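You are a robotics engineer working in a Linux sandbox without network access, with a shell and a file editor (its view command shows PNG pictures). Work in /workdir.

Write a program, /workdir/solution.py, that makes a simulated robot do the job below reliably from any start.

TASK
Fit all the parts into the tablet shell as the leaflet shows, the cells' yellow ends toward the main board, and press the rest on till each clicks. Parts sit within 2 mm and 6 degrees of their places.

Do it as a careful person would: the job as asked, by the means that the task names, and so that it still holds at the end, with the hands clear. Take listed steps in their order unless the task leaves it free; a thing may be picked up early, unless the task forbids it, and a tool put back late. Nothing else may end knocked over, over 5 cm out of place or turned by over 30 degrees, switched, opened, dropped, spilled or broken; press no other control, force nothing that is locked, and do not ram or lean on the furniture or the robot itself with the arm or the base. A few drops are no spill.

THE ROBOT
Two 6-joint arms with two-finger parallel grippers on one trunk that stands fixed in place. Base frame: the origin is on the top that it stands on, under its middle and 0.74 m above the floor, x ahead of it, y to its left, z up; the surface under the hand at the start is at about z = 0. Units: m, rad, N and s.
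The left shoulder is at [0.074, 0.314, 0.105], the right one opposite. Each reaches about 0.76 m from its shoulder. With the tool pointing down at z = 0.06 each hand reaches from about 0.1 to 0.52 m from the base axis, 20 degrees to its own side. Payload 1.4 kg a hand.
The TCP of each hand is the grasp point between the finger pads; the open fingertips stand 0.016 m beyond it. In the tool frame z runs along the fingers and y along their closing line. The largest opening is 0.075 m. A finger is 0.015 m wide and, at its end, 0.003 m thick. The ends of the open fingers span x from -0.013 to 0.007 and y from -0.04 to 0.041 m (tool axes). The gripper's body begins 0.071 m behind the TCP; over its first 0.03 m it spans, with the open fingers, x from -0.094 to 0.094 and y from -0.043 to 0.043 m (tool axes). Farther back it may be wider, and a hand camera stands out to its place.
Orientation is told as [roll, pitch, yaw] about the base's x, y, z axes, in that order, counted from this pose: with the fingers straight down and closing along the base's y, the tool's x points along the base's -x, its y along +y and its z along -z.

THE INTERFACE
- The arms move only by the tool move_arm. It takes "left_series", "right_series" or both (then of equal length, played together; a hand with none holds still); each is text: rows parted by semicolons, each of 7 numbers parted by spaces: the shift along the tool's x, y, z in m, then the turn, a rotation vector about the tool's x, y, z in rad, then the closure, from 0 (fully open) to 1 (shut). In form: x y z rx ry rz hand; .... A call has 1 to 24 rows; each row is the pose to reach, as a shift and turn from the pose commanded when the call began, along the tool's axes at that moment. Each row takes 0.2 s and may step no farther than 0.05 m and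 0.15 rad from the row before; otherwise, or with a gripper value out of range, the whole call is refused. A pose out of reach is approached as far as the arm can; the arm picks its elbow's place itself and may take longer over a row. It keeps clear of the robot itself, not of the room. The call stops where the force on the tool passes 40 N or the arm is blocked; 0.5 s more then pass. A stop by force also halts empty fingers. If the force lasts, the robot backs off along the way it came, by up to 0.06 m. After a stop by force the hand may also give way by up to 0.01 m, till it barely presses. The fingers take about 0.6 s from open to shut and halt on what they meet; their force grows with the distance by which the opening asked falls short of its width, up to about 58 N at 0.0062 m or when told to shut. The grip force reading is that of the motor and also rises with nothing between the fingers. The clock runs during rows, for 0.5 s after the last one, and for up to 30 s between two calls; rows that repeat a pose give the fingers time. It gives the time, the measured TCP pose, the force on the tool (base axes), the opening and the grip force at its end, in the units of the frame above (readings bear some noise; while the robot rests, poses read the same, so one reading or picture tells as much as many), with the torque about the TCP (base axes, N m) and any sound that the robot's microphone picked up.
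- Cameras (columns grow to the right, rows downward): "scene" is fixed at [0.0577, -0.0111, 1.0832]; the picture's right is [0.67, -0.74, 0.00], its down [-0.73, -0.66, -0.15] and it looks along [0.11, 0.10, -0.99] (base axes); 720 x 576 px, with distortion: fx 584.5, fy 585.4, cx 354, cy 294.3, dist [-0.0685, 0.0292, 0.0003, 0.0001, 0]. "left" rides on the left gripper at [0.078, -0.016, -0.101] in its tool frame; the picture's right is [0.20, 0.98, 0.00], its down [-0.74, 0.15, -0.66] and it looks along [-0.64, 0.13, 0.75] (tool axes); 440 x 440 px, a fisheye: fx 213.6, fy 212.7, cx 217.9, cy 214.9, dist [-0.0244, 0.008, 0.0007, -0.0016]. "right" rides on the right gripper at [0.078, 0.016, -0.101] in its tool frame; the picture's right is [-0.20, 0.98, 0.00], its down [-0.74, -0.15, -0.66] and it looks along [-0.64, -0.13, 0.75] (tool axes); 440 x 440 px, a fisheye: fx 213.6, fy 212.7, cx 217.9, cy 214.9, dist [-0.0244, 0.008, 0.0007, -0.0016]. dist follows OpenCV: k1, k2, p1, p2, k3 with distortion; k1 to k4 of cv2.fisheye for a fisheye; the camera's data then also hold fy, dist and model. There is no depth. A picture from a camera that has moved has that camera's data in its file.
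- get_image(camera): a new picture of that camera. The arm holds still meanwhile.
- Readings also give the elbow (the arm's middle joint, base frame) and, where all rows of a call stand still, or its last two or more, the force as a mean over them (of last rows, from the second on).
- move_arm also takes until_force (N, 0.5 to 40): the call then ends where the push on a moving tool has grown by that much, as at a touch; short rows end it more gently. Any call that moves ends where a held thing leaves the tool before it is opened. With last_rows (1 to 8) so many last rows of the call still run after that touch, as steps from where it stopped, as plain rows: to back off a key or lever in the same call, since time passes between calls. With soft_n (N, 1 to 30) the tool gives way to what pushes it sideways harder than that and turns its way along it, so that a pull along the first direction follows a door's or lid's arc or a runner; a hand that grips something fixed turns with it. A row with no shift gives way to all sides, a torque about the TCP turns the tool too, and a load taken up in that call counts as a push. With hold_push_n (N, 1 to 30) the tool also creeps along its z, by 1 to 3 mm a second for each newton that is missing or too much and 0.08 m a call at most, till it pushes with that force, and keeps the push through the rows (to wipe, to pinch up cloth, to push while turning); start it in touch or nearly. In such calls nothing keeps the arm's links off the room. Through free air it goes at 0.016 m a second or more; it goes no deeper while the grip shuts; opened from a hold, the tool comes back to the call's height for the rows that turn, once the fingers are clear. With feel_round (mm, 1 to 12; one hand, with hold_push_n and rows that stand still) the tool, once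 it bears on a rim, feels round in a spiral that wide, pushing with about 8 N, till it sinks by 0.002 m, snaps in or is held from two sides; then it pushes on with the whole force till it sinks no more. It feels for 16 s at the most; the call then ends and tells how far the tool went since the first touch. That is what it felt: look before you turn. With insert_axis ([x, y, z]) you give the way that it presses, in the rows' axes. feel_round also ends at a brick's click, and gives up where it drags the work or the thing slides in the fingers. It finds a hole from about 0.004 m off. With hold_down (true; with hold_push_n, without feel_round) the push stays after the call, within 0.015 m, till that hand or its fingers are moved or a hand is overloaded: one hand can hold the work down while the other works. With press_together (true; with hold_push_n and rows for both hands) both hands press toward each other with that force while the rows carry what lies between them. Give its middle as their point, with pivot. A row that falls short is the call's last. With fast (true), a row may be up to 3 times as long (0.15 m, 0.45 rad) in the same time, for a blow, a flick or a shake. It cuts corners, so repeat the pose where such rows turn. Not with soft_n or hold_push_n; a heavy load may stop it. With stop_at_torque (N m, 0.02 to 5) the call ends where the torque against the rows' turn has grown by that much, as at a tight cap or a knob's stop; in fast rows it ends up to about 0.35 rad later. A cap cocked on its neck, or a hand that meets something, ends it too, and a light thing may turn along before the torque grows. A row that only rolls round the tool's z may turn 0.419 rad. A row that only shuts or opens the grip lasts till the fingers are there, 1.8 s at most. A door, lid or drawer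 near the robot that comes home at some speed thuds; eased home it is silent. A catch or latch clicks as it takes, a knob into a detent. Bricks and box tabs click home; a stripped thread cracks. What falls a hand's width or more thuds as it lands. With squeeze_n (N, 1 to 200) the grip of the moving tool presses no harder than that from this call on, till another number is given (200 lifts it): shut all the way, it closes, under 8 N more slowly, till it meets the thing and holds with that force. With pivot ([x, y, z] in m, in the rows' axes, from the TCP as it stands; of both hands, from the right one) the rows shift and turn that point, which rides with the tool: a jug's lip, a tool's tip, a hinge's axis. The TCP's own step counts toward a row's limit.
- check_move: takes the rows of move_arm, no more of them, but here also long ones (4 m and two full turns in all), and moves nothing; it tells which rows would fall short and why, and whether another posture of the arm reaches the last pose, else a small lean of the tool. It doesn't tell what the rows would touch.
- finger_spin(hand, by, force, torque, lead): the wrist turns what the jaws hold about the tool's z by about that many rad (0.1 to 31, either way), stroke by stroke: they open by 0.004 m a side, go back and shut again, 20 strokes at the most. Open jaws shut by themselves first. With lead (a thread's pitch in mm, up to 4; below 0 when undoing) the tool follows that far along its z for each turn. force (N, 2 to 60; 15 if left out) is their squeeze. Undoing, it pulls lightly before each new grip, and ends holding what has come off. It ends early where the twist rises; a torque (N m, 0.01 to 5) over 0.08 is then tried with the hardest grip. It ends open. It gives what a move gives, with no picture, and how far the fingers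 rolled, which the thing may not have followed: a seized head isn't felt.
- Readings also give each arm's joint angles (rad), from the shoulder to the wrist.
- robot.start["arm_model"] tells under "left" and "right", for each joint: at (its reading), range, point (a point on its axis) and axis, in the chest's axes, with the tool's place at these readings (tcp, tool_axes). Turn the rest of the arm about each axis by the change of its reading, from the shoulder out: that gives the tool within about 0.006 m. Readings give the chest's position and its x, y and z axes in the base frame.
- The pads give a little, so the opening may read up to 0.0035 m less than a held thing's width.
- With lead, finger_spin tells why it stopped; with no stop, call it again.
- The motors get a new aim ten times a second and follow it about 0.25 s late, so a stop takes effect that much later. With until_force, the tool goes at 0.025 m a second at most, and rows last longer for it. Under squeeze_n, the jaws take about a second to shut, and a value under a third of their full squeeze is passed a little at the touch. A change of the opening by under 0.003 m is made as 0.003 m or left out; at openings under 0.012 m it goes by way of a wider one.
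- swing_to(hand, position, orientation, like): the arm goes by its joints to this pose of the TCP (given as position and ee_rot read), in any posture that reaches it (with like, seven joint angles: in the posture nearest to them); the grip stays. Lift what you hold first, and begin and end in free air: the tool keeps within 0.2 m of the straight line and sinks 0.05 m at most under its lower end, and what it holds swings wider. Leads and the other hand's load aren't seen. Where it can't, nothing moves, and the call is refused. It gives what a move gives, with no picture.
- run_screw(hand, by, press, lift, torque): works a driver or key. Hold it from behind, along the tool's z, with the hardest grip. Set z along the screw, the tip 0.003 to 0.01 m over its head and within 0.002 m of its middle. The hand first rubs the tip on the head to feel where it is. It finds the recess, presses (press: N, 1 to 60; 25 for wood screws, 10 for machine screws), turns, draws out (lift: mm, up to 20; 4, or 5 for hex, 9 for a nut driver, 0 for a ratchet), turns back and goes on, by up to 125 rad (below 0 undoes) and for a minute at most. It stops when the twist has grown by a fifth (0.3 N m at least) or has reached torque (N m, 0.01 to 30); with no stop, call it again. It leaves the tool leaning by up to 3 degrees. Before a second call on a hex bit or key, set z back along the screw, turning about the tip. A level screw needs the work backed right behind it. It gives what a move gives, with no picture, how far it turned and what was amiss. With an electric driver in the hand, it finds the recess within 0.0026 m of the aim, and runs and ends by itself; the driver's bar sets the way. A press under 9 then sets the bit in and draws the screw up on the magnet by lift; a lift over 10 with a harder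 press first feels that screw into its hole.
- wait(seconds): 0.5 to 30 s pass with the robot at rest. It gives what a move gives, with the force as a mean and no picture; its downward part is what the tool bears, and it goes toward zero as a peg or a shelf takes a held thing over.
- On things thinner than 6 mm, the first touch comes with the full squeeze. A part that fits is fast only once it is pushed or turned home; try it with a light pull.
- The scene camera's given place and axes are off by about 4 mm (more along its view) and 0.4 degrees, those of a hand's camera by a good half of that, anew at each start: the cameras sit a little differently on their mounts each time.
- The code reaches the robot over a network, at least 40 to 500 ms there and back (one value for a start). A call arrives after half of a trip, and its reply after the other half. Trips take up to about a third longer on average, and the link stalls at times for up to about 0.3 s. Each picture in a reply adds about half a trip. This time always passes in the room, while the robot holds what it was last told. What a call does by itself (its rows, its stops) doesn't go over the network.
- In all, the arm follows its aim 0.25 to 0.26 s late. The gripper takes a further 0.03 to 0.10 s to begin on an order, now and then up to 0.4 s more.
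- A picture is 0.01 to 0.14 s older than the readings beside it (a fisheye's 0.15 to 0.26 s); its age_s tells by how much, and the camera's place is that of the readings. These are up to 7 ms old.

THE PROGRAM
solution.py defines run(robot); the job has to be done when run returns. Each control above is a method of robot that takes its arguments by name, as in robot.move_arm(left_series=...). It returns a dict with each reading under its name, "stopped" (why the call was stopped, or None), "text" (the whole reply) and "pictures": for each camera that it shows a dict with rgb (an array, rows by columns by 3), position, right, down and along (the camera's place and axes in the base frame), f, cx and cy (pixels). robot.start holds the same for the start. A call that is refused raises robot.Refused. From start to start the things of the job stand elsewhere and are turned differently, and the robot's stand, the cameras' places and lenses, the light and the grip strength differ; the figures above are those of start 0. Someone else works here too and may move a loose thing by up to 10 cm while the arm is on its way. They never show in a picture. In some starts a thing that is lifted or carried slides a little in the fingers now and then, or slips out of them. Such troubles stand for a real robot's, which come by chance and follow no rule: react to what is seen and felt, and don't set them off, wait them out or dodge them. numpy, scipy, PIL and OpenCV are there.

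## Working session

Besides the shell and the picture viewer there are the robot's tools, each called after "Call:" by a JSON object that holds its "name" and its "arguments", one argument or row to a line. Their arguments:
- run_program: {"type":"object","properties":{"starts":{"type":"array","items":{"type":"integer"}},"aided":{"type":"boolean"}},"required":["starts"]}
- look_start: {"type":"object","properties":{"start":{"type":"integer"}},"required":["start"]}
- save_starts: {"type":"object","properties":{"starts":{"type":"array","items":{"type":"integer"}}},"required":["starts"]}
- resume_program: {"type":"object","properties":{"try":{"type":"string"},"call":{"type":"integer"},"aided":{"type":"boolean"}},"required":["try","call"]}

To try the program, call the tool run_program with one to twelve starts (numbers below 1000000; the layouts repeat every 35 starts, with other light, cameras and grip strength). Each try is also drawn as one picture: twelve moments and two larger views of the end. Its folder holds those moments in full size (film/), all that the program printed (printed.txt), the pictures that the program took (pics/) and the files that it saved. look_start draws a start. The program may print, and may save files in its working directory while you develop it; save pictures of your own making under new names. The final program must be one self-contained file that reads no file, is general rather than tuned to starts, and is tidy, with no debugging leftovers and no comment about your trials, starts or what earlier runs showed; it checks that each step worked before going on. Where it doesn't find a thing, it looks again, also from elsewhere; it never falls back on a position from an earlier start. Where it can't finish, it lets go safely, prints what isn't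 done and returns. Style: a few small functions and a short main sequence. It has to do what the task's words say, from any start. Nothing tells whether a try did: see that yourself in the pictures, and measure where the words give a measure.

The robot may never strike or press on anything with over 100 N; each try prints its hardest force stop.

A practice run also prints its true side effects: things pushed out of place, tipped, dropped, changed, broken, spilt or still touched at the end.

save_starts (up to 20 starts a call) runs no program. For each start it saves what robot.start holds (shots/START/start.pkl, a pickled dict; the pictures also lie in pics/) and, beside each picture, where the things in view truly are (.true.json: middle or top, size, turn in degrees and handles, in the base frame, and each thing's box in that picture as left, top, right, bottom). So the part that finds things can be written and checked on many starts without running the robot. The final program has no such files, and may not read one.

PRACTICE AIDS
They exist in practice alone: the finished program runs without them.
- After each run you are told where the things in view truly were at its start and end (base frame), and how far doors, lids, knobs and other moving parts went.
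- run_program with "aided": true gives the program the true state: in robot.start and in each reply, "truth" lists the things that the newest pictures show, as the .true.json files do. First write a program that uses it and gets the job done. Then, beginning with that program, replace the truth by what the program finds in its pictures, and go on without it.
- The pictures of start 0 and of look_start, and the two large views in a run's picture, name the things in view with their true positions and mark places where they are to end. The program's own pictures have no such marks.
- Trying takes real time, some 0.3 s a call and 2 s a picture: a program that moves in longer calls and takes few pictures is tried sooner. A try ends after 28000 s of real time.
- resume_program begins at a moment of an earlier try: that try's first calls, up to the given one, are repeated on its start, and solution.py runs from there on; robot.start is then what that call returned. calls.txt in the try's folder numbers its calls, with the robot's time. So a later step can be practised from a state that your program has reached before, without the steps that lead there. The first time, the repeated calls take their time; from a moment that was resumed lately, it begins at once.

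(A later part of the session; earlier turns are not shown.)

```bash
cd /workdir && wc -l src/* && cat build.py && ls exp tries 2>/dev/null | head -60
```

```text
  103 src/p1_geometry.py
  143 src/p2_shapes.py
   77 src/p3_belief.py
  281 src/p4_vision.py
   58 src/p4b_search.py
  268 src/p5_arm.py
  276 src/p6_bench.py
  165 src/p7_plan.py
  328 src/p8_job.py
 1699 total
import sys,glob
core=''.join(open(f).read() for f in sorted(glob.glob('/workdir/src/p*.py')))
open('/workdir/dev/core.py','w').write(core)
if len(sys.argv)>1:
    open('/workdir/solution.py','w').write(core+'\n\n'+''.join(open(f).read() for f in sys.argv[1:]))
exp:
common.py
e1.py
e2.py
e3.py
e4.py
e5.py
e6.py
grips.py
lab.py
late.py
main.py
reach.py
skew.py
tangle.py
```

```bash
cd /workdir && cat src/p5_arm.py src/p6_bench.py
```

```text
# ---------------------------------------------------------------- arms

DOWN = np.diag([-1., 1, -1, 1])
TIP = flat(0, 0, .017)
OPEN = .075
JOINTS = [0, 1, 3, 4, 5, 6]
SLOP = np.array([2.5, 2.5, 2.5, 12, 12, 12])
CRUISE = .06
SQUEEZE = 18
MARGIN = .07
UPRIGHT = np.array([0, -.15, 1.1, .7, np.pi / 2, 0])
STRETCH = np.array([0, -.5, 1, -.5, 0, 0])


def camera_pose(picture):
    axes = np.transpose([picture['right'], picture['down'], picture['along']])
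    return frame(picture['position'], Rotation.from_matrix(axes).as_matrix())


class Linkage(Body):
    """The tool where the joint readings put it once their unknown offsets are added."""

    def __init__(self, world, model, chest):
        super().__init__(world, None, np.eye(4), [60] * 6)
        axes, points = unit(np.array(model['axis'])[JOINTS]), np.array(model['point'])[JOINTS] + chest
        self.rest, self.limits = np.array(model['at'])[JOINTS], np.array(model['range'])[JOINTS].T
        self.limits[0, 2] = max(self.limits[0, 2], .25)
        self.tcp = frame(np.add(model['tcp'], chest), Rotation.from_matrix(np.transpose(model['tool_axes'])).as_matrix()) @ TIP
        self.screws = np.zeros((6, 4, 4))
        self.screws[:, :3, :3] = np.cross(np.eye(3), axes[:, None])
        self.screws[:, :3, 3] = np.cross(points, axes)
        self.base, self.sense = points[0], np.sign(axes[0, 2])
        self.wrist = inv(self.tcp) @ [*points[4], 1]
        self.angles, self.offsets = self.rest, np.zeros(6)

    def nudge(self, step):
        self.offsets = self.offsets + step
        self.local, self.basis = self.forward(self.angles + self.offsets)

    def forward(self, angles):
        """Tool poses and Jacobians (tool axes) for any number of postures."""
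        turn = (angles - self.rest)[..., None, None]
        links = np.eye(4) + np.sin(turn) * self.screws + (1 - np.cos(turn)) * (self.screws @ self.screws)
        pose, columns = np.broadcast_to(self.tcp, links.shape[:-3] + (4, 4)), []
        for k in reversed(range(6)):
            columns.insert(0, (inv(pose) @ self.screws[k] @ pose)[..., [0, 1, 2, 2, 0, 1], [3, 3, 3, 1, 2, 0]])
            pose = links[..., k, :, :] @ pose
        return pose, np.stack(columns, -1)

    def wrists(self, angles):
        """Where the outermost motor of the wrist is."""
        return self.forward(np.where(np.arange(6) == 5, self.rest, angles + self.offsets))[0] @ self.wrist

    def inverse(self, goals, angles=None):
        """Joint readings that bring the fingertips to any number of poses, and what they miss them by.

        Where a joint meets its limit, the orientation gives way and not the position."""
        if angles is None:
            wrist = (goals @ [-.044, 0, -.187, 1])[..., :3] - self.base
            swing = np.arctan2(wrist[..., 1], wrist[..., 0])
            roll = (swing - np.arctan2(-goals[..., 0, 1], goals[..., 1, 1]) + np.pi) % (2 * np.pi) - np.pi
            angles = np.stack(np.broadcast_arrays(self.sense * swing, .4, 1.6, 1.1, np.pi / 2, self.sense * roll), -1)
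        low, high, weight = self.limits[0] + MARGIN, self.limits[1] - MARGIN, np.repeat([1, .03], 3)
        for _ in range(25):
            angles = np.clip(angles, low, high)
            pose, jacobian = self.forward(angles + self.offsets)
            miss, free = twist(inv(pose) @ goals), True
            for _ in range(2):
                back = np.swapaxes(jacobian * weight[:, None] * free, -1, -2)
                normal = back @ np.swapaxes(back, -1, -2) + 1e-6 * np.eye(6)
                step = np.linalg.solve(normal, back @ (miss * weight)[..., None])[..., 0]
                free = np.where(step > 0, angles < high, angles > low)[..., None, :]
            if abs(step).max() < 1e-5:
                break
            angles = angles + step / np.maximum(1, abs(step).max(-1, keepdims=True) / .4)
        return np.clip(angles, low, high), miss


class Arm:
    def __init__(self, robot, world, side, sounds):
        self.robot, self.world, self.side, self.sounds = robot, world, side, sounds
        start = robot.start
        self.links = Linkage(world, start['arm_model'][side], np.array(start['chest position']))
        self.tool = Body(world, self.links, np.eye(4), SLOP)
        self.fingers = [Body(world, self.tool, np.eye(4), [0] * 6, finger_shape(s)) for s in (-1, 1)]
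        self.barred, self.parked, self.leant = [], False, False
        self.read(start)
        self.aim, self.opening = self.links.angles, self.width
        self.lag = np.array([[-3, -12, -5, -3, -4, -4.5], [3, 10, 6, 3, 4, 4.5]]) * MM
        self.camera = Camera(world, self.tool, inv(self.reading) @ camera_pose(start['pictures'][side]), [2.5] * 3 + [5] * 3)

    def read(self, reply):
        """Take over a reply's readings; the farther the arm went, the less is known of its play."""
        links, value = self.links, lambda name: np.array(reply[f'{self.side}_{name}'])
        self.reading = frame(value('position'), Rotation.from_euler('xyz', value('ee_rot')).as_matrix()) @ DOWN @ TIP
        before, angles = links.angles, value('joint angles')[JOINTS]
        pose, jacobian = links.forward(angles)
        links.angles = angles + np.linalg.lstsq(jacobian, twist(inv(pose) @ self.reading), .01)[0] / 2
        links.nudge(0)
        keep, cov = min(.95, np.exp(-norm(links.angles - before))), self.world.cov
        cov[self.tool.slot] *= keep
        cov[:, self.tool.slot] *= keep
        self.tool.local = untwist(keep * twist(self.tool.local))
        self.tool.loosen(np.sqrt(1 - keep ** 2) * SLOP)
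        self.width, self.force = float(value('grip_width')), value('contact_force')
        for finger, side in zip(self.fingers, (-1, 1)):
            finger.put(self.tool, flat(y=side * self.width / 2), [0, .2, 0, 0, 0, 0])
        for line in re.findall('heard: (.*)', reply['text']):
            self.sounds += re.findall('snap|pop', line)

    def posture(self, goals):
        """Joint readings at which the tool truly has these poses."""
        return self.links.inverse(goals @ inv(self.tool.local))[0]

    def series(self, steps):
        closure = np.clip(1 - self.opening / OPEN, 0, 1)
        return {self.side + '_series': ';'.join(' '.join(f'{value:.6f}' for value in (*step, closure)) for step in steps)}

    def steps(self, postures):
        """The rows that lead from the present aim through these postures."""
        steps = twist(TIP @ inv(self.links.forward(self.aim)[0]) @ self.links.forward(np.array(postures))[0] @ inv(TIP))
        for before, turn in zip(steps[:, 3:], steps[1:, 3:]):
            if norm(turn - before) > np.pi:
                turn -= 2 * np.pi * unit(turn)
        return steps

    def send(self, steps, **options):
        """Play rows, each a shift and turn of the TCP; false if the call was stopped or fell short."""
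        try:
            reply = self.robot.move_arm(**self.series(steps), **options)
        except self.robot.Refused:
            note('   ! refused [refused')  # dev
            return False
        self.read(reply)
        self.leant = bool(re.search('leant on|on something outside', reply['text']))
        return not (reply['stopped'] or self.leant or 'out of reach' in reply['text'])

    def play(self, postures):
        for k in range(0, len(postures), 24):
            steps, self.aim = self.steps(postures[k:k + 24]), postures[k:k + 24][-1]
            if not self.send(steps):
                self.sync()
                return False
        return True

    def path(self, start, end, rows):
        """Postures from start to end, eased at both ends, within the size of a row."""
        while True:
            share = np.linspace(0, 1, rows + 1)[:, None]
            postures = start + (end - start) * (share - .5 * np.sin(2 * np.pi * share) / (2 * np.pi))
            poses = self.links.forward(postures)[0] @ inv(TIP)
            steps = twist(inv(poses[:-1]) @ poses[1:])
            sizes = np.c_[norm(steps[:, :3], axis=1) / .048, norm(steps[:, 3:], axis=1) / .145, abs(np.diff(postures, axis=0)) / .16]
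            excess = sizes.max()
            if excess <= 1:
                return list(postures[1:])
            rows = max(rows + 1, int(rows * excess))

    def drive(self, targets, rows=1):
        """Move through these postures; the last aim lies beyond its own by what friction holds back."""
        travel = targets[-1] - ([self.links.angles] + targets)[-2]
        way, joints = np.sign(travel) * (abs(travel) > .001), np.arange(6)
        side = (way > 0).astype(int)
        lead = np.where(way == 0, self.lag.mean(0), self.lag[side, joints])
        postures, start = [self.aim], self.links.angles
        for target in targets[:-1] + [targets[-1] + lead]:
            postures += self.path(postures[-1], target, rows)
        done, slip = self.play(postures[1:]), 0
        if done and self.links.angles[2] < .9:
            # Nearly straight, the elbow takes its own place: the aim is then where it went.
            slip = STRETCH * np.clip(self.links.angles[2] - targets[-1][2], -.15, .15)
            self.aim = self.aim + slip
        if done and abs(self.links.angles - self.aim).max() > .035:
            note('   late', self.links.angles - self.aim)  # dev
            done = self.play([self.aim] * 3) and abs(self.links.angles - self.aim).max() < .035
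            if not done:
                self.sync()
        if self.leant:
            self.barred.append(targets[-1])
            self.play(self.path(self.aim, start, 2))
        if done and self.tool.pose()[2, 3] > .002:
            left = targets[-1] + slip - self.links.angles
            gain = np.where(left * way > .8 * abs(travel), .8, .4)
            self.lag[side, joints] += gain * np.clip(left, -.006, .006) * (way != 0)
            self.lag = np.clip(self.lag, -.025, .025)
        return done

    def go(self, goal, rows=2):
        return self.drive([self.posture(goal)], rows)

    def route(self, goal):
        """Postures that rise, cross the table without swinging wide, and come down to a pose."""
        start, base = self.tool.pose(), self.links.base[:2]
        if norm(twist(inv(start) @ goal) / [.03, .03, .1, .5, .5, .5]) < 1:
            return [self.posture(goal)]
        ends = np.array([raised(pose, max(0, CRUISE - pose[2, 3])) for pose in (start, goal)])
        first, last = self.posture(ends)
        share = np.linspace(0, 1, 2 + int(abs(last - first)[[0, 1]].max() / .35))[:, None]
        postures = first + (last - first) * share
        poses = self.links.forward(postures + self.links.offsets)[0]
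        chord = poses[0, :3, 3] + (poses[-1, :3, 3] - poses[0, :3, 3]) * share
        out = poses[:, :2, 3] - base
        radius = np.minimum(norm(out, axis=1), np.maximum(.2, norm(chord[:, :2] - base, axis=1)))
        poses[:, :3, 3] = np.c_[base + unit(out) * radius[:, None], chord[:, 2]]
        return [*self.links.inverse(poses, postures)[0]] + [self.posture(goal)] * int(goal[2, 3] < CRUISE)

    def travel(self, goal):
        return self.drive(self.route(goal))

    def admits(self, goal):
        """Ask the robot whether it would bring the tool to a pose; what it won't is avoided from then on."""
        postures = [self.aim] + self.route(goal)
        postures = np.concatenate([np.linspace(a, b, 2 + int(abs(b - a).max() / .5))[1:] for a, b in zip(postures, postures[1:])])[-24:]
        text = self.robot.check_move(**self.series(self.steps(postures)))['text']
        if re.search(rf'\b{len(postures)} \(row', text):
            self.barred.append(postures[-1])
            return False
        return True

    def grip(self, opening, squeeze=SQUEEZE):
        self.opening = opening
        return self.send(np.zeros((2, 6)), squeeze_n=squeeze)

    def push(self, force, by=(0, 0, 0)):
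        """Press straight down with the fingertips, and shift them meanwhile."""
        axes = self.tool.pose()[:3, :3]
        return self.send(np.outer(np.arange(1, 9) / 8, [*by @ axes, 0, 0, 0]), hold_push_n=force, insert_axis=(-axes[2]).tolist())

    def shift(self, by, shares):
        """Move the aim by these shares of a shift, wherever it lies."""
        self.send(np.outer(shares, [*by @ self.tool.pose()[:3, :3], 0, 0, 0]))

    def ease(self):
        """Take the pressure off and come clear."""
        height = self.reading[2, 3]
        for _ in range(8):
            self.shift((0, 0, .015), (1, 2, 3))
            if self.reading[2, 3] > height + .012:
                break
        self.sync()

    def sync(self):
        """Command an absolute pose, so that the commanded pose is known again."""
        self.aim = self.links.angles
        pose = self.links.forward(self.aim)[0] @ inv(TIP) @ DOWN
        with contextlib.suppress(self.robot.Refused):
            self.read(self.robot.swing_to(hand=self.side, position=pose[:3, 3].tolist(),
                                          orientation=Rotation.from_matrix(pose[:3, :3]).as_euler('xyz').tolist()))

    def park(self, parked):
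        """Stand the arm upright, out of the other's way, or bring it down again."""
        folded = flat(*self.links.base[:2], .14) @ flat(.2) @ DOWN
        if parked and not self.parked:
            self.parked = self.travel(folded)
            if self.parked:
                self.drive([UPRIGHT])
        elif self.parked and not parked:
            self.parked = False
            self.drive([self.posture(folded)])

    def rest(self):
        self.read(self.robot.wait(seconds=.5))

    def view(self):
        time.sleep(.2)
        return View(self.robot.get_image(camera=self.side)['pictures'][self.side], self.camera)


# ---------------------------------------------------------------- what lies where

FOUND = .5
NEARBY, EVERYWHERE = .11, .7
EYE, SIGHT = np.array([.078, 0, -.118]), np.array([(-.65, 0, .76), (-.76, 0, -.65)])


class Unfinished(Exception):
    pass


class Thing(Body):
    def __init__(self, world, name):
        super().__init__(world, None, np.eye(4), [0] * 6, SHAPES[name])
        self.name, self.found, self.seat, self.failed, self.decoys = name, False, None, [], []
        self.corners = np.concatenate([solid.corners for solid in self.solids])
        self.radius = norm(self.corners[:, :2], axis=1).max()
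        self.faint = .15 if name in SHINY else .3
        self.basis = np.diag([1, 1, 1, 1, 1, name != 'motor'])

    def place(self):
        return self.pose()[:3, 3]


def headroom(points, things, margin=0):
    """How far each point can sink till it meets the table or one of the things."""
    room = points[..., 2].copy()
    for thing in things:
        pose = thing.pose()
        near = norm(points[..., :2] - pose[:2, 3], axis=-1) < thing.radius + margin
        for solid in thing.solids if near.any() else []:
            normals = solid.normals @ pose[:3, :3].T
            gap = (points[near] - pose[:3, 3]) @ normals.T - solid.offsets - margin * (abs(normals[:, 2]) < .7)
            up = normals[:, 2] >= 0
            meets = gap / (normals[:, 2] + np.where(up, 1e-6, -1e-6))
            enter, leave = meets[:, up].max(1), meets[:, ~up].min(1)
            room[near] = np.minimum(room[near], np.where(enter <= leave, enter, np.inf))
    return room


class Bench:
    """The arms, the shell, the trays and the parts, and the ways to find and follow them."""

    def __init__(self, robot):
        self.robot, self.world, self.sounds = robot, World(), []
        self.arms = [Arm(robot, self.world, side, self.sounds) for side in ('left', 'right')]
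        self.camera = Camera(self.world, None, camera_pose(robot.start['pictures']['scene']), [4, 4, 6, 7, 7, 7])
        self.shell, self.trays = Thing(self.world, 'shell'), [Thing(self.world, name) for name in STANDS]
        self.shell.local, self.parts = flat(.3, .1, 0, -np.pi / 2), []
        for tray in self.trays:
            for name, x, y, yaw in STANDS[tray.name]:
                self.parts.append(Thing(self.world, name))
                if name not in STREWN:
                    self.parts[-1].put(tray, flat(x * MM, y * MM, .012, np.radians(yaw)), [.4, .4, .1, 2, 2, 10])

    def known(self, but=None):
        return [thing for thing in [self.shell, *self.trays, *self.parts] if thing.found and thing is not but]

    def around(self, view):
        """The known things that are near enough to count in a picture, and the fingers."""
        eye = view.camera.pose()[:3, 3]
        things = [thing for thing in self.known() if norm(thing.place()[:2] - eye[:2]) < thing.radius + 1.3 * eye[2]]
        return things + sum([arm.fingers for arm in self.arms if arm.camera is view.camera], [])

    def track(self, view, but, rough):
        """Fit the known things, but some, to a picture; gives the shell or tray that fills most of it if that doesn't match."""
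        things, saved = self.around(view), self.world.save()
        wanted = [thing for thing in things if thing not in but and thing.parent not in but[1:]]
        for attempt in range(3):
            sketch = fit(self.world, view, things, wanted, rough + attempt)
            marks = [(*sketch.support(stand), stand) for stand in [self.shell, *self.trays]] if sketch else [(0, 0, None)]
            share, points, stand = max(marks, key=lambda mark: mark[1])
            record('track', view, sketch, stand and stand.name, share, points)  # dev
            if share > .4 or points < 80 and (share > .25 or attempt == 2 or points < 30):
                view.known = sketch
                return None
            self.world.restore(saved)
        return stand

    def orient(self, view, part=None, rough=1):
        """Place a picture among the known things other than a part, searching for one that is not where it should be."""
        stand = self.track(view, [part], rough)
        if not stand:
            return True
        before = self.world.save()
        if not self.find(stand, view, stand.place(), .14):
            return stand not in (self.shell, part and part.parent) and not self.track(view, [part, stand], 1)
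        pose, moved = stand.seen_from(view.camera), self.world.save()
        self.world.restore(before)
        if not self.world.tie(stand, view.camera, pose, [3, 3, 3, 15, 15, 15]):
            note('   moved', stand.name)  # dev
            self.world.restore(moved)
        return not self.track(view, [part], 1)

    def match(self, view, thing, rough):
        """Fit one thing, with what it carries, to a picture.

        Tells how well it is seen, at how many points, and how much that counts where it wasn't known to lie."""
        things = self.around(view)
        things += [thing] * (thing not in things)
        wanted = [other for other in things if other is thing or other.parent is thing]
        sketch = fit(self.world, view, things, wanted, rough)
        share, points = sketch.support(*wanted) if sketch else (0, 0)
        (likeness, visible), weight = sketch.likeness(thing) if points else (0, 0), 1
        if points and thing in self.parts:
            weight = min(1, .25 + visible) ** 2 * min(1, points / 20) * (sketch.novelty(thing, view.known) if view.known else 1)
        elif points:
            weight = min(1, points / 250)
        record('match', view, sketch, thing.name, share, points, likeness, weight, *thing.place()[:2] * 1e3)  # dev
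        return share * likeness, points, weight

    def bareness(self, view, part):
        """Share of the known edges under a part that show in a picture all the same."""
        others = [thing for thing in self.around(view) if thing is not part]
        sketch = Sketch(view, others)
        if not sketch.trace(others):
            return 0
        sketch.compare(2, .25)
        sketch.pull(np.zeros(len(sketch.points)), .5)
        view.known = sketch
        return sketch.bareness(part)

    def look(self, arm, part, slack=None, rough=0, blind=False):
        """Follow the hand and a part in a new picture; tells how well the part is seen, below 0 if nothing fits.

        A part that matches clearly better within the slack around its place is taken to have moved.
        A blind look follows the hand alone."""
        view = arm.view()
        if not self.orient(view, part, rough):
            arm.rest()
            return -1
        if blind:
            return 0
        before = self.world.save()
        score, points, _ = self.match(view, part, 0)
        best, bar = self.world.save(), score + 2 / np.sqrt(points + 40)
        for _ in range(2):
            if slack and bar < .85:
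                self.world.restore(before)
                part.loosen(slack)
                other = self.match(view, part, 2)[0]
                if other > bar:
                    note('   shifted', twist(inv(before[1][self.world.bodies.index(part)]['local']) @ part.local) * 1e3)  # dev
                    score, bar, best = other, other, self.world.save()
        if slack and score < .8 and part.parent is not arm.tool:
            self.world.restore(best)
            if self.bareness(view, part) > max(.7, score + .2):
                note('   bare', score)  # dev
                score, bar, best = 0, 0, before
            self.world.restore(before)
            other = score < .7 and self.find(part, view, part.place(), .04, max(FOUND, bar))
            if other:
                return other
        self.world.restore(best)
        return score

    def lay(self, thing, pose, eye):
        """Suppose a thing at a level pose, slid along the line of sight till it rests on what is known."""
        thing.found = True
        if thing not in self.parts:
            thing.put(None, pose, [15, 15, .5, 3, 3, 80])
            for part in self.parts:
                part.found |= part.parent is thing
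            return
        guess = pose[:3, 3].copy()
        for _ in range(2):
            height = np.percentile(self.ground(thing, pose, .8)[1], 70)
            pose = frame(guess + (eye - guess) * (height - guess[2]) / (eye[2] - guess[2]), pose[:3, :3])
        thing.put(None, pose, [6, 6, 3, 90, 90, 100])

    def ground(self, part, pose, share):
        """Points on that share of a part's underside, and the height of what is known to lie below them."""
        ticks = np.linspace(-share, share, 11)
        footprint = part.corners.max(0) * list(itertools.product(ticks, ticks, [0]))
        points = apply(pose, footprint)
        return footprint, points[:, 2] - headroom(points, self.known(part))

    def settle(self, part):
        """Suppose a part tilted as it would come to rest on what is under it."""
        x, y, _ = part.place()
        level = flat(x, y, 0, heading(part.pose()))
        footprint, height = self.ground(part, level, 1)
        plane = optimize.linprog([1, 0, 0], -np.c_[np.ones(len(height)), footprint[:, :2]], -height, bounds=(None, None)).x
        pitch, roll = np.arcsin(np.clip(plane[1:], -.7, .7))
        part.put(None, level @ frame((0, 0, plane[0]), (roll, -pitch, 0)), [3, 3, 1.5, 50, 50, 60])

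    def allowed(self, thing, place):
        """False for places off the table, on the leaflet or taken by a like part."""
        if not self.shell.found:
            return .1 < place[0] < .5
        x, y, _ = apply(inv(self.shell.pose()), place)
        twins = [other for other in self.known(thing) if other.name == thing.name]
        left, far = (-.58, .3 if x < -.24 else .17) if thing.name in (*STREWN, *STANDS) else (-.42, .15)
        return (-.36 < y < far and left < x < .52
                and all(norm(twin.place()[:2] - place[:2]) > .8 * twin.corners.max(0)[:2].min() for twin in twins))

    def find(self, thing, view, centre, reach, bar=FOUND):
        """Search a picture for a thing within reach of a place; tells how well it is seen, 0 if not above the bar."""
        eye, saved, best = view.camera.pose()[:3, 3], self.world.save(), (bar, None)
        if thing in self.parts:
            pitch, span = max(eye[2] / view.focal, thing.radius / 18), np.pi / SYMMETRY.get(thing.name, 2)
            guesses = search(view, thing.solids, centre, reach, pitch, .012, heading(thing.pose()) + np.array([-span, span]))
        else:
            load = [solid.moved(part.local) for part in self.parts if part.parent is thing for solid in part.solids]
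            pitch = .007 if thing is self.shell else .004
            guesses = search(view, thing.solids + load, centre, reach, pitch, 0, (-2.5, -.6))
        guesses = [pose for _, pose in guesses if abs(pose[:2, 3] - centre[:2]).max() < reach + .01 and self.allowed(thing, pose[:3, 3])]
        for pose in guesses[:6] if thing in self.parts else guesses[:2] * 3:
            self.lay(thing, pose, eye)
            score, _, weight = self.match(view, thing, 2)
            score *= weight * .75 ** sum(norm(decoy - thing.place()) < thing.radius for decoy in thing.decoys)
            if score > best[0]:
                best = score, self.world.save()
            self.world.restore(saved)
        if best[1] and thing in self.parts:
            self.world.restore(best[1])
            self.settle(thing)
            score, _, weight = self.match(view, thing, 1)
            if score * weight > .95 * best[0]:
                best = score * weight, self.world.save()
                note('   settled', thing.pose()[2, :2] * 1e3)  # dev
        if best[1]:
            self.world.restore(best[1])
            note('found', thing.name, 'score %.2f' % best[0], thing.place() * 1e3, np.degrees(heading(thing.pose())))  # dev
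        return best[0] if best[1] else 0

    def use(self, arm):
        self.arms[1 - self.arms.index(arm)].park(True)
        arm.park(False)
        return arm

    def overlook(self, spots, weights, sharp):
        """A picture that shows much of these spots, best from within a distance; lowers the weights of those it shows."""
        places = RANDOM.normal(RANDOM.choice(spots, 800, p=weights / weights.sum()), .06)
        poses = np.array([flat(x if self.shell.found else min(x, .33), y, z, yaw) @ frame(turn=(0, lean, 0)) @ DOWN for (x, y, _), z, yaw, lean
                          in zip(places, *RANDOM.uniform((.06, -2.5, -.4), (.15, 2.5, 0), (800, 3)).T)])
        sights = (spots - poses[:, None, :3, 3]) @ poses[:, :3, :3] - EYE
        ahead, down = np.moveaxis(unit(sights) @ SIGHT.T, -1, 0)
        shown = (ahead > .68) * (down < -.22) * np.minimum(1, sharp / norm(sights, axis=-1)) ** 4
        arm, k = choose(self, poses, -3 * np.log(shown @ weights + 1e-9), 2.5)
        if arm is None:
            return self.scene()
        arm.opening = OPEN
        arm.travel(poses[k])
        weights *= 1 - .85 * shown[k]
        return arm.view()

    def scene(self):
        return View(self.robot.get_image(camera='scene')['pictures']['scene'], self.camera)

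    def seek(self, things, place, reach):
        """Look around a place, ever farther and from other sides, till all these things are found."""
        grid = itertools.product(np.arange(0, .56, .025), np.arange(-.9, .7, .025), [.01])
        spots = np.array([spot for spot in grid if self.allowed(things[0], spot)])
        weights, size = (1 + (norm(spots - place, axis=1) / reach) ** 2) ** -3, min(thing.radius for thing in things)
        for k in range(30):
            view = self.scene() if k % 5 == 0 and size > .04 else self.overlook(spots, weights, .17 + 3 * size)
            eye = view.camera.pose()[:3, 3]
            area = min((place, min(EVERYWHERE, reach * (1 + k / 8))), (eye, 1.3 * eye[2]), key=lambda area: area[1])
            for thing in things if self.orient(view) else []:
                if not thing.found:
                    self.find(thing, view, *area, np.clip(FOUND + .05 - k / 100, .35, FOUND))
            if all(thing.found for thing in things):
                return
        raise Unfinished(f'the {next(thing.name for thing in things if not thing.found)} is not found')

    def survey(self):
        for arm in self.arms:
            arm.sync()
            fit(self.world, arm.view(), arm.fingers, arm.fingers)
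        self.seek([self.shell], np.array([.28, -.15, 0]), .4)
        self.orient(self.scene())
        note('scene', self.shell.place() * 1e3, np.degrees(heading(self.shell.pose())))  # dev
        self.seek(self.trays + [part for part in self.parts if not part.parent], self.shell.place(), EVERYWHERE)
```

```bash
cd /workdir && cat src/p7_plan.py
```

```text
# ---------------------------------------------------------------- choosing a grip

HULL = np.array([(.076, 0, -.14, 1), (-.01, .064, -.09, 1), (-.01, -.064, -.09, 1), (-.056, 0, -.13, 1)])
BULK = np.array([.015, .03, .03, .06, .055])
GAP, EDGE = .0035, .005
Way = collections.namedtuple('Way', 'cost arm grip width shallow mark target')


def strain(bench, arm, poses):
    """Cost of bringing the tool to each pose and just above it: infinite out of reach, high near obstacles."""
    links, both = arm.links, np.array([poses, raised(poses, .015)])
    angles, miss = links.inverse(both)
    reached = ((norm(miss[..., :3], axis=-1) < MM) & (norm(miss[..., 3:], axis=-1) < .01)).all(0)
    spare = np.minimum(angles - links.limits[0], links.limits[1] - angles).min((0, -1))
    hull = np.concatenate([np.swapaxes(poses @ HULL.T, -1, -2), links.wrists(angles[0])[..., None, :]], -2)[..., :3]
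    x, y, z = np.moveaxis(apply(inv(bench.shell.pose()), hull), -1, 0)
    base = np.where(z < .19, .085 - norm(hull[..., :2] - links.base[:2], axis=-1), -1)
    post, wall, table = .08 - norm(hull[..., :2] - (-.04, 0), axis=-1), x - .5, .02 - z
    leaflet, rack = np.minimum(y - .18 - .25 * z, .26 - abs(x - .04)), np.minimum(y - .16 - .6 * z, -.4 - x)
    crowded = np.maximum(0, (np.max([base, post, wall, table, leaflet, rack], 0) + BULK).max(-1))
    reached &= (wall + BULK).max(-1) < .024
    for posture in arm.barred:
        reached &= norm((angles[0] - posture) / [.1, .1, .1, .1, .1, .3], axis=-1) > 1
    return np.where(reached, 12 * np.maximum(0, .2 - spare) + 8 * np.maximum(0, .65 - angles[0, ..., 2]) + 150 * crowded, np.inf)


def finger_room(poses, widths, gap, things):
    """How far the tool can sink from each pose, with the fingers anywhere from widths apart to gap wider a side."""
    rings = [(x, y, 0) for x in (-.0053, -.0018, .0018, .0053) for y in np.linspace(0, gap + .0028, 3)]
    rings += [(x, y, z) for x, z in ((-.0085, -.004), (-.012, -.008), (-.017, -.013)) for y in (.001, gap + .0035)]
    points = np.array(rings) + np.multiply.outer(widths, [0, .5, 0])[..., None, :]
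    points = np.concatenate([points, points * [1, -1, 1]], -2)
    points = points @ np.swapaxes(poses[..., :3, :3], -1, -2) + poses[..., None, :3, 3]
    return headroom(points, things, .0007).min(-1)


def grips(bench, part, pose, gap=GAP, enough=.004):
    """Ways to take a part at a pose: tool poses in its axes, widths, whether the tips must touch down, marks, costs.

    They touch down where they can't get enough of the part's sides between them otherwise."""
    ways = itertools.product(enumerate(HANDLES[part.name]), (0, 2), np.arange(-6, 4) / 10, (0, -.15, .15))
    poses, sizes, marks, costs = [], [], [], []
    for (k, (x, y, quarter, *size)), half, lean, roll in ways:
        if lean < -.25 or not roll:
            poses.append(flat(x * MM, y * MM, 0, (quarter + half) * np.pi / 2) @ frame(turn=(roll, lean, 0)) @ DOWN)
            sizes.append(size)
            marks.append((k, half, lean > .15))
            costs.append(4 * abs(lean) + 12 * lean ** 2 + 25 * abs(roll) + .06 * np.hypot(x, y) + .01 * size[0]
                         + 1.5 * part.failed.count(marks[-1]))
    poses, (widths, top, lowest) = np.array(poses), np.transpose(sizes) * MM
    dip = .0053 * abs(poses[:, 2, 0])
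    ground = -finger_room(pose @ poses, widths, gap, bench.known(part)) - max(0, -pose[2, 3])
    ground = np.maximum(ground, lowest + dip)
    bite = top + dip - ground
    shallow = bite < enough
    tipping = (lowest > 0) & (headroom(apply(pose, poses[:, :3, 3] + (0, 0, .002)), bench.known(part)) > .005)
    poses[:, 2, 3] = np.where(shallow, ground, np.maximum(top - .0045 + dip / 2, ground + .0007))
    costs = costs + np.maximum(0, .003 - bite) * 700 + 4 * (bite < .0016) + 8 * (bite < .0005) + 3 * tipping
    return poses, widths, shallow, marks, costs


def release_height(bench, part, target, poses, widths):
    """How high above a target the part is let go, so that the fingers stay clear."""
    return np.maximum(.0033, .0012 - finger_room(target @ poses, widths, .002, bench.known(part)))


def choose(bench, poses, costs, limit=np.inf):
    """The arm and the number of the cheapest tool pose within a limit of strain that the robot agrees to, if there is one."""
    while True:
        strains = np.array([strain(bench, arm, poses) for arm in bench.arms])
        moves = [3 * arm.parked + norm(twist(inv(arm.tool.pose()) @ poses)[:, 3:], axis=1) / 2 for arm in bench.arms]
        total = np.where(strains < limit, strains, np.inf) + costs + moves
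        a, k = np.unravel_index(total.argmin(), total.shape)
        if total[a, k] == np.inf:
            return None, None
        if bench.use(bench.arms[a]).admits(poses[k]):
            return bench.arms[a], k


def pressing(bench, point):
    """The arm and the turn of its tool for pressing on a point with the lower edge of the fingertips."""
    ways = list(itertools.product(np.arange(16) * np.pi / 8, (-.12, -.25, -.4, -.55, -.7, .12, .25, .4)))
    turns = np.array([flat(yaw=yaw) @ frame(turn=(0, lean, 0)) @ DOWN @ flat(np.sign(lean) * EDGE) for yaw, lean in ways])
    poses, leans = flat(*point) @ turns, np.array(ways)[:, 1]
    room = finger_room(poses, np.zeros(len(poses)), 0, bench.known())
    arm, k = choose(bench, poses, 5 * abs(leans) + (leans > 0) + 700 * np.maximum(0, room.max() - room - MM))
    return arm, arm and turns[k]


def free_seats(bench, part):
    seats = [flat(*np.array(seat) * MM) for seat in SEATS[part.name]]
    taken = [other.seat for other in bench.parts if other.seat is not None and other is not part]
    return [seat for seat in seats if not any(np.allclose(seat, other) for other in taken)]


def resting_spots(bench, part):
    """Free places on the table in front of the shell, in the shell's axes."""
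    shell = bench.shell.pose()
    spots = [flat(x, -.097 - part.radius, 0, yaw) for x in np.arange(-2, 3) * .06 for yaw in np.arange(8) * np.pi / 4]
    ring = np.array(list(itertools.product(np.linspace(-1, 1, 9), np.linspace(-1, 1, 9), [0]))) * (part.corners.max(0) + .012)
    points = np.array([apply(shell @ spot, ring) for spot in spots])
    free = (headroom(points, bench.known(part)) > points[..., 2] - MM).all(1)
    for x, y, _ in [(0, 0, 0)] + [arm.links.base for arm in bench.arms]:
        free &= (norm(points[..., :2] - (x, y), axis=-1) > (.11 if y else .06)).all(1)
    return [spot for spot, ok in zip(spots, free) if ok]


def cheapest(bench, part):
    """The cheapest way to take a part to a seat, or to a spot to regrip it at."""
    poses, widths, shallow, marks, costs = grips(bench, part, part.pose())
    shell, seats, ways = bench.shell.pose(), free_seats(bench, part), [Way(np.inf, *[None] * 6)]
    picks = {arm: costs + strain(bench, arm, part.pose() @ poses) + .5 * arm.parked for arm in bench.arms}

    def offer(targets, extras):
        for arm, pick in picks.items():
            best = np.argsort(pick)[:min(np.isfinite(pick).sum(), 1500 // len(targets))]
            if len(best):
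                total = pick[best] + strain(bench, arm, shell @ np.array(targets)[:, None] @ poses[best])
                for target, extra, row in zip(targets, extras, total):
                    row = row + 500 * release_height(bench, part, shell @ target, poses[best], widths[best])
                    k = best[row.argmin()]
                    ways.append(Way(row.min() + extra, arm, poses[k], widths[k], shallow[k], marks[k], target))

    offer(seats, [0] * len(seats))
    spots = resting_spots(bench, part) if min(way.cost for way in ways) > 5.7 and seats[0][2, 3] < .02 else []
    if spots:
        plain = poses[(np.array(marks)[:, 0] < 2) & (poses[:, 2, 2] < -.99)]
        onward = [strain(bench, arm, shell @ np.array(spots)[:, None] @ plain)
                  + strain(bench, arm, shell @ np.array(seats)[:, None] @ plain).min(0) for arm in bench.arms]
        offer(spots, 3 + np.min(onward, (0, 2)))
    return min(ways, key=lambda way: way.cost)


def plan(bench, part):
    """The cheapest way that the robot agrees to; its cost is infinite if there is none."""
    while True:
        way = cheapest(bench, part)
        if way.arm: note('  plan %.1f' % way.cost, way.arm.side, 'lean %.2f' % way.grip[2, 0], way.mark, way.shallow, way.target[:3, 3] * 1e3)  # dev
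        poses = part.pose(), way.arm and bench.shell.pose() @ way.target
        if not way.arm or all(bench.use(way.arm).admits(pose @ way.grip) for pose in poses):
            return way


def awkwardness(bench, part, pose):
    """Cost of the easiest grip on a part at a pose."""
    poses, *_, costs = grips(bench, part, pose)
    best = np.argsort(costs)[:200]
    return min(30, *[(costs[best] + strain(bench, arm, pose @ poses[best])).min() for arm in bench.arms])


def better_place(bench, part):
    """A shift with nothing in its way that makes a part clearly easier to take, if there is one."""
    pose, shifts = part.pose(), []
    bar = awkwardness(bench, part, pose) - 3
    for length, turn in itertools.product((.015, .035, .07), np.arange(8) * np.pi / 4):
        shift = flat(yaw=heading(pose) + turn)[:3, 0] * length
        grounds = [bench.ground(part, flat(*share * shift) @ pose, 1) for share in np.arange(1, 7) / 6]
        rise = np.array([height - apply(pose, footprint)[:, 2] for footprint, height in grounds])
        if rise.max() < .003 and bench.allowed(part, part.place() + shift):
            cost = awkwardness(bench, part, flat(*shift[:2], min(0, rise[-1].max())) @ pose)
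            shifts.append((cost + 20 * length + 800 * np.ptp(rise), shift))
    cost, shift = min(shifts, key=lambda pair: pair[0], default=(bar, None))
    return shift if cost < bar else None
```

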